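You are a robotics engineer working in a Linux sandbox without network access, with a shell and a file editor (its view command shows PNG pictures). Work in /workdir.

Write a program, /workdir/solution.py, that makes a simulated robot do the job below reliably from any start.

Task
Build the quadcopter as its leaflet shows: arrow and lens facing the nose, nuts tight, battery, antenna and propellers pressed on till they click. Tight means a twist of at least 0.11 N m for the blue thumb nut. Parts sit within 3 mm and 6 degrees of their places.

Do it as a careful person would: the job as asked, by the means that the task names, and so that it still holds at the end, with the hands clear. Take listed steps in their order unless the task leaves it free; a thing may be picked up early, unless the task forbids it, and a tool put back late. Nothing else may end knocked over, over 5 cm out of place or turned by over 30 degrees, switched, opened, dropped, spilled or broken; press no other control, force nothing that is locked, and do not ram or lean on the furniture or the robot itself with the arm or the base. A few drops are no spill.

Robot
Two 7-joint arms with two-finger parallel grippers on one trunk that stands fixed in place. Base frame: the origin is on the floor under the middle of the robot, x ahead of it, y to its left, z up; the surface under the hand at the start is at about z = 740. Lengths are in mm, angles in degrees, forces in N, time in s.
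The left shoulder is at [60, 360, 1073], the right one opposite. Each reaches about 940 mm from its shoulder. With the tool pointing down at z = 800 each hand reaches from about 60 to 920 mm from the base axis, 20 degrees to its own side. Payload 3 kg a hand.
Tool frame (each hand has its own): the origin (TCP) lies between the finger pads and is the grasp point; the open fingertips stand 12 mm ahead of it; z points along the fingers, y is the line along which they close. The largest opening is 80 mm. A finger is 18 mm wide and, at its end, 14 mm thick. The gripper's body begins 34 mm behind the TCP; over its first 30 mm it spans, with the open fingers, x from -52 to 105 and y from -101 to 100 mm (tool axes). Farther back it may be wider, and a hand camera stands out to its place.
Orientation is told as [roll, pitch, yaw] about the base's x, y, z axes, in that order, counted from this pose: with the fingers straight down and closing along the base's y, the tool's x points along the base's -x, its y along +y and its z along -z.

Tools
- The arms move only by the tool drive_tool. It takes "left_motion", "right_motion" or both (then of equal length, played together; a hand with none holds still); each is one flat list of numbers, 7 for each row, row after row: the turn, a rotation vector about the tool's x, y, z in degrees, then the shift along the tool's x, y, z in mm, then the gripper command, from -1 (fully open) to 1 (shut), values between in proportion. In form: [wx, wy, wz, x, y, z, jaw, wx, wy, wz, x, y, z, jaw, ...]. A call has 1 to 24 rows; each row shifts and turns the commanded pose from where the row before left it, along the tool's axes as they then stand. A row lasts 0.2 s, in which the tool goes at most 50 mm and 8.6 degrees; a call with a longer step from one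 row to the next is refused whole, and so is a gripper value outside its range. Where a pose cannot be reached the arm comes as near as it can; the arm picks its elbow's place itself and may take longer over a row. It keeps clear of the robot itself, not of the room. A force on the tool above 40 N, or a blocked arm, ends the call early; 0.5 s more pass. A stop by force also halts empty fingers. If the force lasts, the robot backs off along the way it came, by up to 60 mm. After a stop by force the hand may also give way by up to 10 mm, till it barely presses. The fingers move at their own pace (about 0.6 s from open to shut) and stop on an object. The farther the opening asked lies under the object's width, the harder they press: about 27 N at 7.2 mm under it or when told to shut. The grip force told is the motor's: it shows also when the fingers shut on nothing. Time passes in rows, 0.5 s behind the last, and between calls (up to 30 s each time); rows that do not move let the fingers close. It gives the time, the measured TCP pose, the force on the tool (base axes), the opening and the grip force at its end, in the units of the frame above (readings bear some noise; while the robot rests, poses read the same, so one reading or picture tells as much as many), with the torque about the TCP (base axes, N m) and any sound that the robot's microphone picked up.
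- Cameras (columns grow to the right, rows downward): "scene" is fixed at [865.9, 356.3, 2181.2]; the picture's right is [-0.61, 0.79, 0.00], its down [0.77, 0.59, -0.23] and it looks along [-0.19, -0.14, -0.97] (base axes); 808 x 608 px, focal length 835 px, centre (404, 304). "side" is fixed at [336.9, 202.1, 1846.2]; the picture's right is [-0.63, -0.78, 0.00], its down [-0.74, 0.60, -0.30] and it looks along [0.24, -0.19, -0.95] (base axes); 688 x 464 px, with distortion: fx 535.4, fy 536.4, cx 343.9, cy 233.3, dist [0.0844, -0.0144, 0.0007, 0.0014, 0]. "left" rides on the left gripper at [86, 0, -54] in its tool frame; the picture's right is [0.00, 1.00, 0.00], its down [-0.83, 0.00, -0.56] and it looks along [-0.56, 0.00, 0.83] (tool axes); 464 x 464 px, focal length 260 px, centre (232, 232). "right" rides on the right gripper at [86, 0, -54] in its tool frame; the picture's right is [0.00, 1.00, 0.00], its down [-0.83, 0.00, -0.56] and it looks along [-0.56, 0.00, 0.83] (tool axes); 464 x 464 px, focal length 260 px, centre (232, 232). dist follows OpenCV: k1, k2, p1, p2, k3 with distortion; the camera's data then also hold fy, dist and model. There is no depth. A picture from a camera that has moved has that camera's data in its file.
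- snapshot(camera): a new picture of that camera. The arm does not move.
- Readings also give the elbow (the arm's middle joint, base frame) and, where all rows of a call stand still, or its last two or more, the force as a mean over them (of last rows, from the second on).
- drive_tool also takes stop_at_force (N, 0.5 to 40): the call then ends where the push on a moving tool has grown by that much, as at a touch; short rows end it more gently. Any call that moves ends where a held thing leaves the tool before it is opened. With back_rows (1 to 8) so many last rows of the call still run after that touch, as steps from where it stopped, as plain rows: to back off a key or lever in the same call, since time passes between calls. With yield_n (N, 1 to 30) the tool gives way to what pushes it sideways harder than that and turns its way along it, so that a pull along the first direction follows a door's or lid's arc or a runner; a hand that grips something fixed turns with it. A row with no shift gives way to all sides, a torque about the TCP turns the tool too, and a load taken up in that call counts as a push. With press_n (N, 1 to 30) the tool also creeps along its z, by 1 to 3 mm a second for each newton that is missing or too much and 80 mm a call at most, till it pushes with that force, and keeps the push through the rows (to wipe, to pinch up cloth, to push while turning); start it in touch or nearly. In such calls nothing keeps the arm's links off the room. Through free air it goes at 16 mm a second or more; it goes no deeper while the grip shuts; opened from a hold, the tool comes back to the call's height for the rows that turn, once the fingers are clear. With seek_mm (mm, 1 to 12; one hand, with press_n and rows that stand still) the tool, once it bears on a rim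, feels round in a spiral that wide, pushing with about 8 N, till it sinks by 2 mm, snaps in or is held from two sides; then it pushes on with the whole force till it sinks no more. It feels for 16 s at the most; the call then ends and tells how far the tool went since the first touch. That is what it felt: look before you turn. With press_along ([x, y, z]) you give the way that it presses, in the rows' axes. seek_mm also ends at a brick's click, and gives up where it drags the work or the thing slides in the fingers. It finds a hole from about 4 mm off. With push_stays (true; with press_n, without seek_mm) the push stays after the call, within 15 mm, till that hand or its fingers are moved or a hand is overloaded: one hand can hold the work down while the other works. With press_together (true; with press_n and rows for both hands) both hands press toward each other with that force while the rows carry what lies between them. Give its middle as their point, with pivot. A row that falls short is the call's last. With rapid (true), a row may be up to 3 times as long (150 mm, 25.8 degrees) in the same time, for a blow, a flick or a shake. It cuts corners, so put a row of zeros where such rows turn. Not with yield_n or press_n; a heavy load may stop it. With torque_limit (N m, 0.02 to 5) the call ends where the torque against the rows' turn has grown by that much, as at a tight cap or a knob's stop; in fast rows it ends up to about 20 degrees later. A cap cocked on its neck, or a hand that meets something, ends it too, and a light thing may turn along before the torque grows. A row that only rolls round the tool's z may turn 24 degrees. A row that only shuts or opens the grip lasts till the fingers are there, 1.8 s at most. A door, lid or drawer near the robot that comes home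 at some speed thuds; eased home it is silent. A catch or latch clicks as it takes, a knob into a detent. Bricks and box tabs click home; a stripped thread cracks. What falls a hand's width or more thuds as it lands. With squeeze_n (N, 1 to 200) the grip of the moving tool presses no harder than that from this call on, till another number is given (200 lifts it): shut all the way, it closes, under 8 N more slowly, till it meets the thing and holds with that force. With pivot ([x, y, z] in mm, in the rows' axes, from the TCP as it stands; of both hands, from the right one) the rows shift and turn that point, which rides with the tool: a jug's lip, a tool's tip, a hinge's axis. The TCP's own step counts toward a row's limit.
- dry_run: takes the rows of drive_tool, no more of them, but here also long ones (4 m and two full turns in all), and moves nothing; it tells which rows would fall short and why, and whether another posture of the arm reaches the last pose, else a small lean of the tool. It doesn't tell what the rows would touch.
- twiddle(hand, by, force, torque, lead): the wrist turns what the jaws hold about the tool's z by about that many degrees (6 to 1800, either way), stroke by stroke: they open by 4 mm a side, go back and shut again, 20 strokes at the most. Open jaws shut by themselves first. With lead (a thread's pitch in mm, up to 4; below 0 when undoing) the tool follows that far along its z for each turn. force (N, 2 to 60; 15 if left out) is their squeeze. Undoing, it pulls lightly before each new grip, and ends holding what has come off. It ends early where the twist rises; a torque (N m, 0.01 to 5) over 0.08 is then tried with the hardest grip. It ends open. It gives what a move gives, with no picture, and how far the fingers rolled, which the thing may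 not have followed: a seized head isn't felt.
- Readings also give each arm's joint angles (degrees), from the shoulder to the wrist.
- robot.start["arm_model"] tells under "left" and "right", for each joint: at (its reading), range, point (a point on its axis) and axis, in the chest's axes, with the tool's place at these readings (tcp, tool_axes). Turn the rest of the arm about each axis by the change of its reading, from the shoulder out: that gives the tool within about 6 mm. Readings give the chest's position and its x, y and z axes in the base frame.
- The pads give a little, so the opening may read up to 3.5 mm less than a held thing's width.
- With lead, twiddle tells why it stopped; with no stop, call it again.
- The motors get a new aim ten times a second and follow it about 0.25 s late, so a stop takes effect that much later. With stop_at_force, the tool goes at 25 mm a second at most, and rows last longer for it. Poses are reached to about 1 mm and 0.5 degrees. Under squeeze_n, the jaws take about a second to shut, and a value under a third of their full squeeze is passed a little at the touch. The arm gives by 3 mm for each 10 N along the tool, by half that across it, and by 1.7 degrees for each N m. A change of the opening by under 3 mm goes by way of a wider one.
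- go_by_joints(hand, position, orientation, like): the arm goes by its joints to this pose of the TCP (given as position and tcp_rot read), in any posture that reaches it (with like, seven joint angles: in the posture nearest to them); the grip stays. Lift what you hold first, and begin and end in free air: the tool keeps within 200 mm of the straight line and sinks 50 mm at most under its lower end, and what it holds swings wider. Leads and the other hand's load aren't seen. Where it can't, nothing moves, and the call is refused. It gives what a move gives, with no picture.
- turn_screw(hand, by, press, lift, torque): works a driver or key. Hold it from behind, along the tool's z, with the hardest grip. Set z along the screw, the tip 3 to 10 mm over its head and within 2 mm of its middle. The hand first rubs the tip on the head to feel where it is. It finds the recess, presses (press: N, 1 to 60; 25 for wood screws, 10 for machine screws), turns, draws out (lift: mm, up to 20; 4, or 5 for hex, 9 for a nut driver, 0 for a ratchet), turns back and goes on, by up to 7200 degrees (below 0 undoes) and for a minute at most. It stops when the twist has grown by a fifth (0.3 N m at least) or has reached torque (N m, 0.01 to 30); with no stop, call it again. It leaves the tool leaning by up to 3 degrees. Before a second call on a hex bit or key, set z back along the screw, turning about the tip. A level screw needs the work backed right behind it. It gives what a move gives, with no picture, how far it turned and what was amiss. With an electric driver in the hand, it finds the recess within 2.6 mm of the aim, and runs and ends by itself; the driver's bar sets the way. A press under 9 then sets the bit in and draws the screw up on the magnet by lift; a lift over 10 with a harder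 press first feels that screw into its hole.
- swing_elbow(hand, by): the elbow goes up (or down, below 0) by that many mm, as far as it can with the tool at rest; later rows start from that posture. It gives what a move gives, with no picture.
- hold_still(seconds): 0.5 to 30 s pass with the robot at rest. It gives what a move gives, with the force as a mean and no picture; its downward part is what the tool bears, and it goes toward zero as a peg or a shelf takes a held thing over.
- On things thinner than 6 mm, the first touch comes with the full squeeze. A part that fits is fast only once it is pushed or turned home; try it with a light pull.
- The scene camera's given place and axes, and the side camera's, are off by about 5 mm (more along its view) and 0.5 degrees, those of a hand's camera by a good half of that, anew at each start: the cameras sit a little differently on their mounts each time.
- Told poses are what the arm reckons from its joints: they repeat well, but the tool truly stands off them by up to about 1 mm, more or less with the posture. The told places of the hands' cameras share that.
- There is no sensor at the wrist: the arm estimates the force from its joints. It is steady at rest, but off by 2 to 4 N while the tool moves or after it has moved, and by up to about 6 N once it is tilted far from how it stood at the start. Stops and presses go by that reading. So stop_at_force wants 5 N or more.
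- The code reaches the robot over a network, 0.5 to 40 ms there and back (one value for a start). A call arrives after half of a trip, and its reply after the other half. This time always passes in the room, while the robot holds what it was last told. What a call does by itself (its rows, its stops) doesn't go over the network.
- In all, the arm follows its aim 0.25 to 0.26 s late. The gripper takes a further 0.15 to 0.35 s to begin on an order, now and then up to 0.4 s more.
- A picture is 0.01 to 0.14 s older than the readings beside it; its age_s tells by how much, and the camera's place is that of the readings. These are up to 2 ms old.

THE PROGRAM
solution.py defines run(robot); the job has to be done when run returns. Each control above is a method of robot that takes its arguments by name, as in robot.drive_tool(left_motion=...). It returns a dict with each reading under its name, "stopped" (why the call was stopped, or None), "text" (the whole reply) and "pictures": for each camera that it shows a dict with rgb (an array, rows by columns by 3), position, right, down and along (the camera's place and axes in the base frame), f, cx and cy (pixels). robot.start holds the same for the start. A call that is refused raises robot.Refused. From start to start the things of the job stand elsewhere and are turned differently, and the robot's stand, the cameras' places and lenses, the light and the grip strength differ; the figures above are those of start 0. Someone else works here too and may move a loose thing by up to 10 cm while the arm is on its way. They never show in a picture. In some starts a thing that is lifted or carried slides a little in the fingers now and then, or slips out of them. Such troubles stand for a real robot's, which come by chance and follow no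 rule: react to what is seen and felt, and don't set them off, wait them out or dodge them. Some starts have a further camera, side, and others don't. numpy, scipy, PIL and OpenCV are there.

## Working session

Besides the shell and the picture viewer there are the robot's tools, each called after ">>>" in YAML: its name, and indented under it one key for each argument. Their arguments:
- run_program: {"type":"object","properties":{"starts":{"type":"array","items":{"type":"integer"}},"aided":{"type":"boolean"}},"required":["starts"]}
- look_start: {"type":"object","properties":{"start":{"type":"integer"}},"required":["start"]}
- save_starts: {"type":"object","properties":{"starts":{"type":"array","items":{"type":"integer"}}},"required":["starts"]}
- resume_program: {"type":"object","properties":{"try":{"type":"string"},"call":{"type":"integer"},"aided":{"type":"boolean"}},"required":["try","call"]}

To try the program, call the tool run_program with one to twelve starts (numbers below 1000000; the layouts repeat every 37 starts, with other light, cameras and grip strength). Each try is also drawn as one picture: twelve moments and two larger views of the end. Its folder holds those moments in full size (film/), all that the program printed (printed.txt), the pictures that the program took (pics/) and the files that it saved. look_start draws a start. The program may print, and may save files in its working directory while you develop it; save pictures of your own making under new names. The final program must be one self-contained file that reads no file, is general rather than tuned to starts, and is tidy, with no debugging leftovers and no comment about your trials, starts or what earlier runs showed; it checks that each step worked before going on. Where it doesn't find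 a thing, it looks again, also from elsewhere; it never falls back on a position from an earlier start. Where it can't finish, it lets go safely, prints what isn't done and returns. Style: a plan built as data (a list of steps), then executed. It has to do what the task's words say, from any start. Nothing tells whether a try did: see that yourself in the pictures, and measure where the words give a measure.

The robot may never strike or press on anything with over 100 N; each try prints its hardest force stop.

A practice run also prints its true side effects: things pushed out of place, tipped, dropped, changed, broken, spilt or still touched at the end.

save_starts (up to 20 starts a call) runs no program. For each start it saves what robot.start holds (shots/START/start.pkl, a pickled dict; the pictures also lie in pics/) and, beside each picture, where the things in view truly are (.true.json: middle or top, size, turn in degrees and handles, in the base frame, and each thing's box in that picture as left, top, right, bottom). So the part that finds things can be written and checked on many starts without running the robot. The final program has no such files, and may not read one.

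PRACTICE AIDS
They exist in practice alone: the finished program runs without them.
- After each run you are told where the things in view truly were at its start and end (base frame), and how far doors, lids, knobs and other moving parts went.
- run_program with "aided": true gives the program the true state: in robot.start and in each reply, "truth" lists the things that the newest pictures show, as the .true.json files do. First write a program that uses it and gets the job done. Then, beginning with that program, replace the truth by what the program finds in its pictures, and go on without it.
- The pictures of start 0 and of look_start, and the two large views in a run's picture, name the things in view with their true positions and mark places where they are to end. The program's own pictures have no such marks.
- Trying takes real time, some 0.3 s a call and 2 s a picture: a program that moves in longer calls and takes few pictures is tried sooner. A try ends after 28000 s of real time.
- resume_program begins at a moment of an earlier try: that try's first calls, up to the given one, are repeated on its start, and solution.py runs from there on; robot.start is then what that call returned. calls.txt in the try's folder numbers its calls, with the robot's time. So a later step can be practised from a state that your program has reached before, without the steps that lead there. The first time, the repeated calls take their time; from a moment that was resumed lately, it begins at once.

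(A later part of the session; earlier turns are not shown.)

```bash
cd /workdir && ls && cat src/a_geometry.py
```

```text
dev.py
pics
runs
shots
solution.py
src
start0
tmp
import itertools

import cv2
import numpy as np
from scipy.spatial import ConvexHull
from scipy.spatial.transform import Rotation


# ---------------------------------------------------------------- poses (4 x 4 matrices, mm and degrees)

def pose(p=(0, 0, 0), rot=(0, 0, 0)):
    """The pose with position p and rotation vector rot."""
    T = np.eye(4)
    T[:3, :3] = Rotation.from_rotvec(np.array(rot, float), degrees=True).as_matrix()
    T[:3, 3] = p
    return T


def flat(x, y, z, yaw=0.0):
    return pose((x, y, z), (0, 0, yaw))


def inv(T):
    out = np.eye(4)
    out[:3, :3] = T[:3, :3].T
    out[:3, 3] = -T[:3, :3].T @ T[:3, 3]
    return out


def apply(T, points):
    return np.asarray(points, float) @ T[:3, :3].T + T[:3, 3]


def shifted(T, by):
    out = T.copy()
    out[:3, 3] += by
    return out


def rotvec(T):
    return Rotation.from_matrix(T[:3, :3]).as_rotvec(degrees=True)


def yaw_of(T):
    return np.degrees(np.arctan2(T[1, 0] - T[0, 1], T[0, 0] + T[1, 1]))


def tilt_of(T):
    return np.degrees(np.arccos(np.clip(T[2, 2], -1, 1)))


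def wrap(angle, period=360.0):
    return (angle + period / 2) % period - period / 2


def unit(v):
    return v / np.maximum(np.linalg.norm(v, axis=-1, keepdims=True), 1e-9)


def nudged(T, step):
    """T shifted by step[:3] and turned about its own origin by step[3:], both in the outer axes."""
    out = pose(rot=step[3:]) @ T
    out[:3, 3] = T[:3, 3] + step[:3]
    return out


# ---------------------------------------------------------------- shapes made of convex solids

def circle(r, x=0.0, y=0.0, n=20):
    a = (np.arange(n) + 0.5) * 2 * np.pi / n
    return np.c_[np.cos(a), np.sin(a)] * r * (1 + 3.3 / n ** 2) + (x, y)


def rect(lx, ly, r=0.0, x=0.0, y=0.0):
    """Outline of a rectangle whose corners are rounded with radius r."""
    arc = np.linspace(0, np.pi / 2, 5 if r else 1)
    corners = [np.c_[np.cos(arc + k * np.pi / 2), np.sin(arc + k * np.pi / 2)] * r + (sx * (lx / 2 - r), sy * (ly / 2 - r))
               for k, (sx, sy) in enumerate(((1, 1), (-1, 1), (-1, -1), (1, -1)))]
    return np.vstack(corners) + (x, y)


def turned(outline, angle):
    return outline @ flat(0, 0, 0, angle)[:2, :2].T


def solid(colour, *levels):
    """The convex hull of outlines at given heights: solid(colour, (outline, z), (outline, z), ...)."""
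    return np.vstack([np.c_[outline, np.full(len(outline), z)] for outline, z in levels]), colour


def prism(colour, outline, z0, z1):
    return solid(colour, (outline, z0), (outline, z1))


def decal(colour, outline, z):
    return prism(colour, outline, z - 0.05, z + 0.03)


def lathe(colour, profile, x=0.0, y=0.0, n=20):
    return solid(colour, *[(circle(r, x, y, n), z) for r, z in profile])


def walls(colour, lx, ly, r, inner_x, inner_y, z0, z1, x=0.0):
    """Four walls round a rectangular pocket."""
    outer = rect(lx, ly, r, x)
    inner = rect(inner_x, inner_y, 0, x)
    n = len(outer) // 4
    ring = np.vstack([outer, outer])
    return [prism(colour, np.vstack([ring[k * n + n // 2:k * n + n + n // 2 + 1], inner[[k, (k + 1) % 4]]]), z0, z1)
            for k in range(4)]


class Shape:
    """Coloured convex solids, with points along their edges, that rays can be cast at."""

    def __init__(self, solids):
        self.corners = [points for points, _ in solids]
        self.colours = np.array([colour for _, colour in solids], float)
        self.planes, samples = [], []
        for index, points in enumerate(self.corners):
            hull = ConvexHull(points)
            self.planes.append(np.unique(hull.equations.round(5), axis=0))
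            normals = hull.equations[:, :3]
            for face, side in zip(*np.nonzero(hull.neighbors > np.arange(len(normals))[:, None])):
                other = hull.neighbors[face, side]
                a, b = points[np.delete(hull.simplices[face], side)]
                length = np.linalg.norm(b - a)
                if normals[face] @ normals[other] < 0.9999 and length > 0.2:
                    n = int(np.ceil(length))
                    rest = np.r_[(b - a) / length, normals[face], normals[other], length / n, index]
                    samples.append(np.c_[a + np.outer((np.arange(n) + 0.5) / n, b - a), np.tile(rest, (n, 1))])
        self.points, self.tangents, self.left, self.right, lengths, owners = np.split(
            np.vstack(samples), [3, 6, 9, 12, 13], axis=1)
        self.lengths, self.owners = lengths[:, 0], owners[:, 0].astype(int)
        self.centres = np.array([(c.min(0) + c.max(0)) / 2 for c in self.corners])
        self.radii = np.array([np.linalg.norm(c - m, axis=1).max() for c, m in zip(self.corners, self.centres)])
        self.low, self.high = self.points.min(0), self.points.max(0)

    def cast(self, origin, rays):
        """For each unit ray: the distance to the first solid, its index (-1 for none) and the normal there."""
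        depth = np.full(len(rays), np.inf)
        which = np.full(len(rays), -1)
        normal = np.zeros((len(rays), 3))
        offsets = self.centres - origin
        near = (offsets ** 2).sum(1)[:, None] - (offsets @ rays.T) ** 2 < self.radii[:, None] ** 2
        for index in np.flatnonzero(near.any(1)):
            chosen = np.flatnonzero(near[index])
            planes = self.planes[index]
            slope = rays[chosen] @ planes[:, :3].T
            t = -(planes[:, :3] @ origin + planes[:, 3]) / np.where(slope == 0, 1e-12, slope)
            entries = np.where(slope < 0, t, -np.inf)
            entry = entries.max(1)
            hit = (entry > 0) & (entry < np.where(slope >= 0, t, np.inf).min(1)) & (entry < depth[chosen])
            chosen = chosen[hit]
            depth[chosen], which[chosen], normal[chosen] = entry[hit], index, planes[entries[hit].argmax(1), :3]
        return depth, which, normal
```

```bash
cd /workdir && cat src/b_parts.py src/c_vision.py && cat dev.py && cat tmp/common.py && cat solution.py
```

```text
# ---------------------------------------------------------------- the kit: x points to the nose, z up from a part's foot

TABLE = 740.0
MAT, HOLE, BLACK, CARBON, CHIP = (105, 128, 152), (10, 11, 13), (22, 22, 23), (52, 50, 50), (62, 60, 60)
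STEEL, SILVER, WHITE, GOLD, YELLOW = (135, 133, 126), (185, 186, 190), (225, 222, 214), (160, 125, 42), (205, 158, 45)
RED, ORANGE, GREEN, MINT, BLUE = (175, 32, 30), (225, 105, 35), (42, 115, 66), (145, 182, 135), (32, 75, 155)
BOTH = (1, -1)
STUD, POCKET, POST, ARM, MOTOR = 44.0, 71.2, -71.1, 75.0, 45.0


def frame_solids():
    out = [prism(CARBON, rect(168.2, 46, 10, 2), 0.6, 3.7)]
    for angle in (45, 135, 225, 315):
        out.append(prism(CARBON, turned(np.vstack([circle(11, 46, n=24), circle(11, 20)]), angle), 0.6, 3.7))
        out += [lathe(STEEL, [(2.3, 3.7), (2.3, 9.7), (1.35, 11.7)], *turned(np.array([r, 0]), angle), n=12) for r in (22, 46)]
    for s in BOTH:
        out += [lathe((90, 89, 85), [(2.5, 3.7), (2.5, 33.7)], s * STUD, n=12),
                lathe(STEEL, [(2.5, 33.7), (2.5, 49.8), (1.4, 51.8)], s * STUD, n=12)]
    return out + walls(ORANGE, 28.5, 28.5, 2.5, 22.6, 22.6, 3.7, 12.1, POCKET) + [
        lathe((35, 35, 35), [(7.45, 3.7), (7.45, 11.8)], POST), lathe(GOLD, [(3, 11.8), (3, 18.2), (1.3, 20.3)], POST, n=12)]


def arm_solids(colour):
    def beam(*stations):
        return prism(CARBON, np.array([(x, s * w) for x, w in stations for s in BOTH]), 4.2, 12)
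    return [beam((-61, 8), (-24.5, 8), (-6, 7)), beam((-6, 7), (MOTOR, 8.9)),
            lathe(CARBON, [(14.9, 4.2), (14.9, 12)], MOTOR, n=24), prism((35, 35, 36), rect(43.5, 23.8, 6, 35.5), 0, 3.8),
            lathe((35, 35, 36), [(14, 12), (14, 16.6)], MOTOR, n=24),
            lathe(colour, [(14, 16.6), (14, 29.8), (11.8, 32)], MOTOR, n=28),
            lathe(STEEL, [(2.5, 32), (2.5, 39), (1.35, 41)], MOTOR, n=12), decal(WHITE, rect(6.1, 8.1, 0, -13), 13.6),
            *[decal(HOLE, circle(2.8, r - ARM), 12) for r in (22, 46)],
            *[decal((95, 50, 35), turned(circle(1.9, 9.4, n=10), a) + (MOTOR, 0), 32) for a in range(0, 360, 60)]]


def board_solids():
    out = []
    for outline in (rect(106.6, 24.8, 8.3), rect(58.8, 52.8, 7.4)):
        out += [prism(GREEN, outline, 6.4, 8), prism((85, 87, 90), outline, 0, 6.4)]
    for s in BOTH:
        out += [decal(HOLE, circle(2.9, s * STUD), 8), decal(CHIP, rect(7.3, 12.3, 0, s * 26), 8.35)]
        out += [decal(CHIP, rect(5.3, 4.8, 0, x, s * 22.5), 8.35) for x in range(-20, 21, 8)]
        out += [lathe(STEEL, [(1.6, 8), (1.6, 15), (0.75, 17)], s * 12, k * 12, 10) for k in BOTH]
    return out


def controller_solids():
    return [prism(BLUE, rect(34.3, 34.3, 4), 2.5, 8), prism((22, 35, 65), rect(34, 34, 4), 0, 2.5),
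            *[decal(HOLE, circle(1.95, a * 12, b * 12), 8) for a in BOTH for b in BOTH],
            decal(CHIP, rect(9.2, 9.2, 0, -8), 8.3), *[decal(CHIP, rect(5.2, 3.2, 0, -1, s * 12), 8.3) for s in BOTH],
            decal(WHITE, rect(7, 5.2, 0, 2.45), 8), decal(WHITE, np.array([(5.9, 7.1), (5.9, -7.1), (15.6, 0)]), 8)]


def camera_solids():
    lens, _ = lathe(BLACK, [(6.85, 10.8), (6.85, 17.2), (5.85, 18.2)])
    return [prism(WHITE, rect(21.7, 21.7, 2), 0, 27.2), (lens[:, [2, 0, 1]] + (0, 0, 18), BLACK)]


def canopy_solids():
    return [prism(MINT, rect(108, 26, 9), 0, 14.9), prism(MINT, rect(73.6, 44, 7.7), 0, 14.9),
            *walls(MINT, 65, 37, 3, 59, 31, 14.9, 19.9), *[decal(HOLE, circle(2.85, s * STUD), 14.9) for s in BOTH],
            *[decal((190, 145, 50), rect(3, 12, 0, s * 8), 14.9) for s in BOTH]]


def nut_solids():
    return [lathe(BLUE, [(9.15, 2.6), (9.15, 11.7)], n=24), lathe(BLUE, [(6, 0), (6, 2.6)]), decal(HOLE, circle(2.6), 11.7)]


def battery_solids():
    return [prism((68, 68, 70), rect(58, 30, 2.2), 0, 25), *[prism(YELLOW, rect(5.2, 30.2, 0, s * 23), 8.5, 25.1) for s in BOTH]]


def antenna_solids():
    return [lathe(GOLD, [(6.3, 0), (6.3, 12)]), lathe(BLACK, [(5.9, 12), (5.9, 23.7), (2.5, 26.4)]),
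            lathe(BLACK, [(2.5, 26.4), (2.5, 43.7)], n=12), lathe(RED, [(6.2, 43.7), (7.85, 45.3), (7.85, 54.5), (4.9, 57.5)])]


def propeller_solids(colour, twist):
    stations = (6.5, 18, 29, 41, 51, 57, 59.5)
    stripes = (43.2, 46.7, 49.9, 53.4)

    def section(x):
        width = np.interp(x, stations, (4.1, 6.5, 8.05, 7.2, 5.4, 3.1, 1.5))
        rise = np.interp(x, stations, (2.4, 2.9, 2.5, 1.7, 1.15, 0.7, 0.5))
        return [(x, s * width, 5.2 + twist * s * rise + t) for s in BOTH for t in (-0.5, 0.5)]
    out = [lathe(colour, [(7.9, 0), (7.9, 9.2)]), decal(HOLE, circle(2.5), 9.2)]
    cuts = sorted(stations + stripes)
    for a, b in zip(cuts, cuts[1:]):
        shade = WHITE if np.searchsorted(stripes, (a + b) / 2) % 2 else colour
        out += [(np.array(section(a) + section(b)) * (s, s, 1), shade) for s in BOTH]
    return out


def finger_solids():
    """The finger on the tool's +y side, with its face at y = 0, drawn a little fat."""
    def block(colour, *levels):
        return solid(colour, *[(rect(lx, y1 - y0, 0, 0, (y0 + y1) / 2), z) for lx, y0, y1, z in levels])
    return [block((24, 24, 24), (18, -1, 9, -6), (18, -1, 9, 9), (11, -1, 9, 13)),
            block((120, 122, 122), (18, 8, 15, -6), (18, 8, 15, 9), (11, 8, 15, 13)),
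            block((120, 122, 122), (19, 7, 16, -5), (21, 14, 26, -22)), block((120, 122, 122), (22, 8, 26, -20), (22, 8, 26, -38))]


# ---------------------------------------------------------------- pictures and the fitting of shapes to them

class View:
    """A picture and its camera; `hidden` lists the (shape, pose) of what hides things in it."""

    def __init__(self, picture, mount=np.eye(4), hidden=()):
        self.told = np.eye(4)
        self.told[:3] = np.array([picture[k] for k in ('right', 'down', 'along', 'position')], float).T
        self.told = pose(self.told[:3, 3], rotvec(self.told))
        self.T = self.told @ mount
        self.focal = np.array([picture['f'], picture.get('fy', picture['f'])], float)
        self.centre = np.array([picture['cx'], picture['cy']], float) - 0.5
        self.image = np.asarray(picture['rgb'], np.float32)
        if np.any(picture.get('dist', 0)):
            K = np.diag([*self.focal, 1.0])
            K[:2, 2] = self.centre
            self.image = cv2.undistort(self.image, K, np.array(picture['dist'], float))
        self.smooth = cv2.GaussianBlur(self.image, (0, 0), 0.6)
        self.size = np.array(self.image.shape[1::-1])
        self.hidden = list(hidden)

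    @property
    def eye(self):
        return self.T[:3, 3]

    def project(self, points):
        local = (points - self.eye) @ self.T[:3, :3]
        return local[..., :2] / np.maximum(local[..., 2:], 1e-3) * self.focal + self.centre

    def rays(self, pixels):
        xy = (np.asarray(pixels, float) - self.centre) / self.focal
        return unit(np.concatenate([xy, np.ones_like(xy[..., :1])], -1) @ self.T[:3, :3].T)

    def at_height(self, pixels, z):
        rays = self.rays(pixels)
        return self.eye + rays * (z - self.eye[2]) / np.minimum(rays[..., 2:], -1e-3)

    def contains(self, pixels, margin=2):
        return ((pixels > margin) & (pixels < self.size - 1 - margin)).all(-1)

    def pixel_size(self, point):
        return max((point - self.eye) @ self.T[:3, 2], 20.0) / self.focal[0]

    def colours(self, pixels):
        return sample(self.smooth, pixels)


def sample(image, pixels):
    """The image's values at fractional pixels, in an array of any shape."""
    maps = np.clip(pixels, -1e4, 1e4).astype(np.float32).reshape(-1, 2)
    count = len(maps)
    maps = np.vstack([maps, np.zeros((1024 - count % 1024, 2), np.float32)]).reshape(-1, 1024, 2)
    values = cv2.remap(image, maps, None, cv2.INTER_LINEAR, borderMode=cv2.BORDER_REPLICATE)
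    return values.reshape(-1, *image.shape[2:])[:count].reshape(pixels.shape[:-1] + image.shape[2:])


def trace(things, eye, rays, ground):
    """Distance, shaded colour and index of the thing that each ray meets first (-1 and ground for none)."""
    depth = np.full(len(rays), np.inf)
    colour = np.tile(np.asarray(ground, float), (len(rays), 1))
    owner = np.full(len(rays), -1)
    for index, (shape, T) in enumerate(things):
        d, which, normal = shape.cast(apply(inv(T), eye), rays @ T[:3, :3])
        hit = d < depth
        depth[hit], owner[hit] = d[hit], index
        colour[hit] = shape.colours[which[hit]] * (0.66 + 0.34 * normal[hit] @ T[2, :3])[:, None]
    return depth, colour, owner


class Outline:
    """The edge points of a shape at pose T that a view shows, and the colour step expected across each."""

    def __init__(self, shape, T, view, around=(), limit=700, ground=MAT):
        self.view = view
        to_eye = unit(apply(inv(T), view.eye) - shape.points)
        left, right = (shape.left * to_eye).sum(1) > 0, (shape.right * to_eye).sum(1) > 0
        crease = (shape.left * shape.right).sum(1) < 0.5
        seen = shape.lengths * np.linalg.norm(np.cross(to_eye, shape.tangents), axis=1)
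        seen *= ((left != right) | (left & crease)) & view.contains(view.project(apply(T, shape.points)), 4)
        spacing = max(seen.sum() / (2 * limit), 1.5 * view.pixel_size(T[:3, 3]))
        chosen = np.flatnonzero(np.diff(np.floor(np.r_[0, np.cumsum(seen)] / spacing)))
        offset = apply(T, shape.points[chosen]) - view.eye
        rays, distance = unit(offset), np.linalg.norm(offset, axis=1)
        side = unit(np.cross(rays, shape.tangents[chosen] @ T[:3, :3].T)) * 0.9 / view.focal[0]
        things = [(shape, T), *around, *view.hidden]
        depth, colour, owner = (a.reshape(3, len(rays), *a.shape[1:]) for a in
                                trace(things, view.eye, unit(np.vstack([rays + side, rays - side, rays])), ground))
        step = (colour[0] - colour[1]) / (colour[:2].mean((0, 2))[:, None] + 25)
        covered = (depth[2] < distance - 0.4) | ((owner[:2] > 0) & (depth[:2] < distance - 2)).any(0)
        keep = ~covered & (np.linalg.norm(step, axis=1) > 0.2)
        self.chosen, self.step = chosen[keep], unit(step[keep])
        self.points = shape.points[self.chosen]
        self.sides = side[keep] @ T[:3, :3]
        self.tangents = shape.tangents[self.chosen]

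    def project(self, T):
        """Pixels of the points at pose T, and the unit normals of their edges in the picture."""
        pixels, ahead, aside = (self.view.project(apply(T, self.points + d))
                                for d in (0, 0.1 * self.tangents, 20 * self.sides))
        normals = unit(ahead - pixels)[:, ::-1] * (1, -1)
        return pixels, normals * np.sign(((aside - pixels) * normals).sum(1))[:, None]

    def match(self, T, reach):
        """Seeks each edge within `reach` pixels across it: gives the pixels found, the normals and weights."""
        pixels, normals = self.project(T)
        offsets = np.arange(-reach - 1.5, reach + 1.6, 0.5)
        line = pixels[:, None] + offsets[None, :, None] * normals[:, None]
        along = (normals[:, ::-1] * (1, -1))[:, None] * 0.8
        colours = sum(self.view.colours(line + k * along) for k in (-1, 0, 1)) / 3
        slope = ((colours[:, 2:] - colours[:, :-2]) * self.step[:, None]).sum(2)
        before, here, after = slope[:, :-2], slope[:, 1:-1], slope[:, 2:]
        strength = here / (colours[:, 2:-2].mean(2) + 25)
        rating = np.sqrt(np.clip(strength, 0, 0.4)) * np.exp(-0.5 * (offsets[2:-2] / reach) ** 2)
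        best = np.arange(len(pixels)), (rating * (here >= before) * (here > after)).argmax(1)
        before, here, after, strength = before[best], here[best], after[best], strength[best]
        peak = (here >= before) & (here > after)
        shift = offsets[2:-2][best[1]] + 0.25 * peak * (before - after) / np.minimum(before - 2 * here + after, -1e-6)
        return pixels + shift[:, None] * normals, normals, peak * np.clip((strength - 0.04) / 0.12, 0, 1)
import json, numpy as np, cv2, pickle
def loadcam(path):
    c=json.load(open(path.replace('.png','.json')))
    for k in ('position','right','down','along'): c[k]=np.array(c[k],float)
    c['rgb']=cv2.imread(path)[:,:,::-1].copy()
    return c
def ray(c,u,v):
    x=(u-c['cx'])/c['f']; y=(v-c['cy'])/c.get('fy',c['f'])
    if 'dist' in c:
        x,y=cv2.undistortPoints(np.array([[[x,y]]],float),np.eye(3),np.array(c['dist'],float))[0,0]
    d=c['along']+x*c['right']+y*c['down']
    return d/np.linalg.norm(d)
def onz(c,u,v,z):
    d=ray(c,u,v); return c['position']+d*(z-c['position'][2])/d[2]
def tri(obs):
    A=np.zeros((3,3)); b=np.zeros(3)
    for c,u,v in obs:
        d=ray(c,u,v); M=np.eye(3)-np.outer(d,d); A+=M; b+=M@c['position']
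    return np.linalg.solve(A,b)
def proj(c,P):
    P=np.asarray(P,float)-c['position']
    z=P@c['along']; return np.stack([c['cx']+c['f']*(P@c['right'])/z, c['cy']+c['f']*(P@c['down'])/z],-1)
def loaddb(*runs):
    db=[]
    for r in runs:
        for d in pickle.load(open(f'runs/{r}/db.pkl','rb')): d['run']=r; db.append(d)
    return db
def sheet(ims,n,path='tmp/m.png'):
    ims=list(ims)
    while len(ims)%n: ims.append(ims[0]*0)
    cv2.imwrite(path,np.vstack([np.hstack(ims[i:i+n]) for i in range(0,len(ims),n)])[:,:,::-1])
import sys,time,json,pickle,glob; sys.path.insert(0,'/workdir')
from dev import loaddb,sheet
TRUE={'carbon frame':('frame',-90,(-2,0,0)),'silver motor arm':('silver arm',0,(0.5,0,0)),'red motor arm':('red arm',0,(0.5,0,0)),'green power board':('power board',90,(0,0,0)),
 'blue flight controller':('flight controller',-90,(0,0,0)),'green canopy':('canopy',90,(0,0,0)),'white camera':('camera',-90,(-3.5,0,0)),'yellow banded battery':('battery',90,(0,0,0)),
 'blue thumb nut':('nut',0,(0,0,0)),'orange propeller':('orange propeller',90,(0,0,0)),'green propeller':('green propeller',90,(0,0,0))}
def truth(s):
    return [(TRUE[t['name']][0],flat(*t['centre'][:2],740,t['yaw']+TRUE[t['name']][1])@pose(TRUE[t['name']][2])) for t in json.load(open(f'/workdir/shots/{s}/pics/000_scene.true.json'))['things']]
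import numpy as np, cv2, pickle, json, time
from scipy.spatial.transform import Rotation as Rot
R0=np.diag([-1.,1,-1])
def Rof(yaw,pitch): return Rot.from_euler('xyz',[0,pitch,yaw],degrees=True).as_matrix()@R0
def run(robot):
    st={'r':robot.start}; H=('left','right')
    def pose(h):
        r=st['r']; return np.array(r[h+'_position'],float), Rot.from_euler('xyz',r[h+'_tcp_rot'],degrees=True).as_matrix()@R0
    def move(goal,jaw=-1,still=2):
        n=1; P={h:pose(h) for h in goal}
        for h,(p2,R2) in goal.items():
            p,R=P[h]; n=int(max(n,np.ceil(np.linalg.norm(p2-p)/40),np.ceil(np.degrees(np.linalg.norm(Rot.from_matrix(R.T@R2).as_rotvec()))/7)))
        a={}
        for h,(p2,R2) in goal.items():
            p,R=P[h]; w=Rot.from_matrix(R.T@R2).as_rotvec()
            a[h+'_motion']=[float(x) for x in np.ravel([[*np.degrees(w/n),*((R@Rot.from_rotvec(w*i/n).as_matrix()).T@(p2-p)/n),jaw] for i in range(n)]+[[0]*6+[jaw]]*still)]
        st['r']=r=robot.drive_tool(**a)
        for h in goal:
            e=np.linalg.norm(pose(h)[0]-goal[h][0])
            if e>2 or r['stopped']: print('ERR',h,goal[h][0].round(),e,r['stopped'])
    db=[]
    def snap(h,name):
        c=robot.snapshot(camera=h)['pictures'][h]; p,R=pose(h)
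        db.append(dict(name=name,h=h,cam=c,p=p,R=R,w=st['r'][h+'_gripper_width']))
    move({h:(np.r_[pose(h)[0][:2],1090],R0) for h in H})
    R=Rof(0,20)
    for x,yl,yr in ((420,420,-140),(420,140,-420),(660,140,-420),(660,420,-140)):
        for dy in (-25,25):
            move({h:(np.array([x,y+dy,1160.])-R@[86,0,-54],R) for h,y in zip(H,(yl,yr))})
            for h in H: snap(h,'survey')
    move({h:(np.array([300,s*520,1050.]),R0) for h,s in zip(H,(1,-1))})
    db.append(dict(name='scene',cam=robot.snapshot(camera='scene')['pictures']['scene']))
    pickle.dump(db,open('db.pkl','wb'))
    if abs(robot.start['left_position'][0]-551.5)<0.2:
        move({'left':(np.array([420,0,850.]),R0)},still=0); print(pose('left')[0])
        for i in range(3): st['r']=robot.drive_tool(left_motion=[0]*6+[-1]); print(pose('left')[0],st['r']['left_tcp_rot'],st['r']['left_contact_force'])
        for d in ([0.3,0,0],[0.3,0,0],[-0.3,0,0],[-0.3,0,0],[0,0.3,0],[0,0.3,0],[0,-1,0],[0,0,20],[0,0,20],[0,0,-40]):
            st['r']=robot.drive_tool(left_motion=[0,0,0]+d+[-1]+[0]*6+[-1]); print(d,pose('left')[0],st['r']['left_tcp_rot'],st['r']['left_contact_force'])
```

View /workdir/start0/pics/000_scene.png

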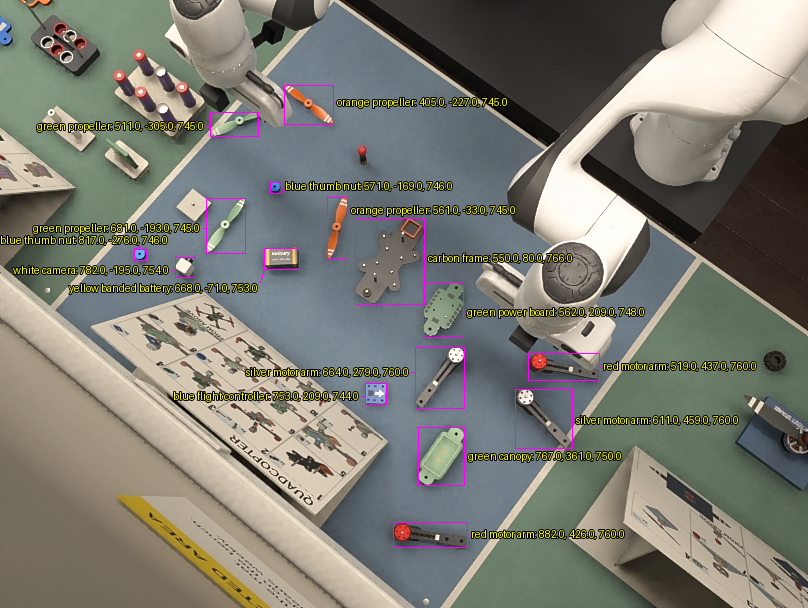

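```bash
cd /workdir && ls runs runs/003_start0/pics | head -60; ls tmp; cat shots/0/pics/000_scene.true.json | head -60; python -c "
import pickle
s=pickle.load(open('shots/0/start.pkl','rb'))
print(s.keys()); print(s['arm_model'])"
```

```text
runs:
003_start0
004_start0
004_start13
004_start25
005_start0
006_start0
006_start14
006_start21
006_start25
006_start4
006_start7

runs/003_start0/pics:
000_left.json
000_left.png
000_right.json
000_right.png
000_scene.json
000_scene.png
000_side.json
000_side.png
002_left.json
002_left.png
004_left.json
004_left.png
006_left.json
006_left.png
009_left.json
009_left.png
011_left.json
011_left.png
013_left.json
013_left.png
017_right.json
017_right.png
019_right.json
019_right.png
022_right.json
022_right.png
024_right.json
024_right.png
026_right.json
026_right.png
028_right.json
028_right.png
ba.pkl
ba.py
ba2.pkl
ba3.pkl
cal0.py
col.py
common.py
m.png
m2.png
m3.png
models0.py
r1.py
r2.py
r3.py
st.py
{"time_s": 0.0, "things": [{"name": "carbon frame", "centre": [550.0, 80.0, 766.0], "size": [87.0, 168.0, 52.0], "yaw": -85.0, "tilt": 0, "foot_top_z": [740.0, 792.0], "box": [355, 218, 424, 304]}, {"name": "red motor arm", "centre": [882.0, 426.0, 760.0], "size": [121.0, 30.0, 41.0], "yaw": -61.0, "tilt": 0, "foot_top_z": [740.0, 781.0], "box": [393, 522, 467, 547]}, {"name": "silver motor arm", "centre": [611.0, 459.0, 760.0], "size": [121.0, 30.0, 41.0], "yaw": -99.0, "tilt": 0, "foot_top_z": [740.0, 781.0], "box": [515, 389, 572, 448]}, {"name": "red motor arm", "centre": [519.0, 437.0, 760.0], "size": [121.0, 30.0, 41.0], "yaw": -63.0, "tilt": 0, "foot_top_z": [740.0, 781.0], "box": [528, 353, 599, 380]}, {"name": "silver motor arm", "centre": [664.0, 279.0, 760.0], "size": [121.0, 30.0, 41.0], "yaw": -180.0, "tilt": 0, "foot_top_z":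 [740.0, 781.0], "box": [415, 347, 464, 408]}, {"name": "green power board", "centre": [562.0, 209.0, 748.0], "size": [54.0, 108.0, 17.0], "yaw": 96.0, "tilt": 0, "foot_top_z": [740.0, 757.0], "box": [423, 282, 463, 337]}, {"name": "blue flight controller", "centre": [753.0, 209.0, 744.0], "size": [34.0, 34.0, 8.0], "yaw": -144.0, "tilt": 0, "foot_top_z": [740.0, 748.0], "box": [365, 383, 386, 404]}, {"name": "white camera", "centre": [782.0, -195.0, 754.0], "size": [22.0, 29.0, 28.0], "yaw": -84.0, "tilt": 0, "foot_top_z": [740.0, 768.0], "box": [175, 257, 195, 277]}, {"name": "green canopy", "centre": [767.0, 361.0, 750.0], "size": [44.0, 108.0, 20.0], "yaw": 92.0, "tilt": 0, "foot_top_z": [740.0, 760.0], "box": [418, 427, 464, 485]}, {"name": "orange propeller", "centre": [561.0, -33.0, 745.0], "size": [16.0, 120.0, 10.0], "yaw": 114.0, "tilt": 0, "foot_top_z": [740.0, 750.0], "box": [327, 197, 347, 258]}, {"name": "green propeller", "centre": [681.0, -193.0, 745.0], "size": [16.0, 120.0, 10.0], "yaw": 96.0, "tilt": 0, "foot_top_z": [740.0, 750.0], "box": [206, 198, 245, 253]}, {"name": "orange propeller", "centre": [405.0, -227.0, 745.0], "size": [16.0, 120.0, 10.0], "yaw": -2.0, "tilt": 0, "foot_top_z": [740.0, 750.0], "box": [284, 85, 333, 124]}, {"name": "green propeller", "centre": [511.0, -305.0, 745.0], "size": [16.0, 120.0, 10.0], "yaw": -115.0, "tilt": 0, "foot_top_z": [740.0, 750.0], "box": [210, 112, 258, 136]}, {"name": "blue thumb nut", "centre": [817.0, -276.0, 746.0], "size": [19.0, 19.0, 12.0], "yaw": 93.0, "tilt": 0, "foot_top_z": [740.0, 752.0], "box": [134, 249, 146, 260]}, {"name": "blue thumb nut", "centre": [571.0, -169.0, 746.0], "size": [19.0, 19.0, 12.0], "yaw": -147.0, "tilt": 0, "foot_top_z": [740.0, 752.0], "box": [270, 182, 281, 193]}, {"name":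 "yellow banded battery", "centre": [668.0, -71.0, 753.0], "size": [30.0, 58.0, 26.0], "yaw": 40.0, "tilt": 0, "foot_top_z": [740.0, 766.0], "box": [264, 248, 299, 269]}]}dict_keys(['stopped', 'text', 'time', 'left_position', 'left_tcp_rot', 'left_contact_force', 'left_wrist_torque', 'left_gripper_width', 'left_gripper_force', 'left_joint angles', 'left_elbow', 'right_position', 'right_tcp_rot', 'right_contact_force', 'right_wrist_torque', 'right_gripper_width', 'right_gripper_force', 'right_joint angles', 'right_elbow', 'chest position', 'chest axes', 'pictures', 'arm_model'])
{'left': {'at': [-0.4, -3.6, 1.1, 135.46, 0.1, 48.13, 0.63], 'range': [[-164.0, 164.0], [-99.0, 99.0], [-164.0, 164.0], [6.0, 174.0], [-164.0, 164.0], [-33.0, 179.0], [-209.0, 119.0]], 'point': [[60.0, 360.0, 0.0], [60.0, 360.0, 0.0], [40.1, 359.9, 315.4], [122.5, 358.9, 320.6], [463.5, 354.9, 125.8], [463.5, 354.9, 125.8], [551.5, 353.9, 18.8]], 'axis': [[0.0, 0.0, -1.0], [-0.0069, 1.0, 0.0], [0.0628, 0.0004, -0.998], [0.0122, 0.9999, 0.0012], [-0.7447, 0.0083, 0.6673], [0.0111, 0.9999, 0.0], [-0.0002, 0.0, 1.0]], 'slides': [False, False, False, False, False, False, False], 'tcp': [551.5, 353.9, -81.2], 'tool_axes': [[-1.0, 0.0002, -0.0002], [0.0002, 1.0, 0.0], [0.0002, 0.0, -1.0]]}, 'right': {'at': [12.14, -1.91, 4.26, 134.42, 0.2, 47.49, 16.27], 'range': [[-164.0, 164.0], [-99.0, 99.0], [-164.0, 164.0], [6.0, 174.0], [-164.0, 164.0], [-33.0, 179.0], [-209.0, 119.0]], 'point': [[60.0, -360.0, 0.0], [60.0, -360.0, 0.0], [49.7, -362.2, 315.8], [128.8, -338.9, 318.6], [454.0, -243.8, 119.9], [454.0, -243.8, 119.9], [538.4, -219.1, 12.9]], 'axis': [[0.0, 0.0, 1.0], [-0.2103, 0.9776, 0.0], [-0.0326, -0.007, 0.9994], [-0.2823, 0.9593, -0.0025], [0.7076, 0.2065, -0.6757], [-0.28, 0.96, 0.0001], [0.0, 0.0001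, -1.0]], 'slides': [False, False, False, False, False, False, False], 'tcp': [538.5, -219.1, -87.1], 'tool_axes': [[-1.0, 0.0001, 0.0], [0.0001, 1.0, 0.0001], [0.0, 0.0001, -1.0]]}}
```

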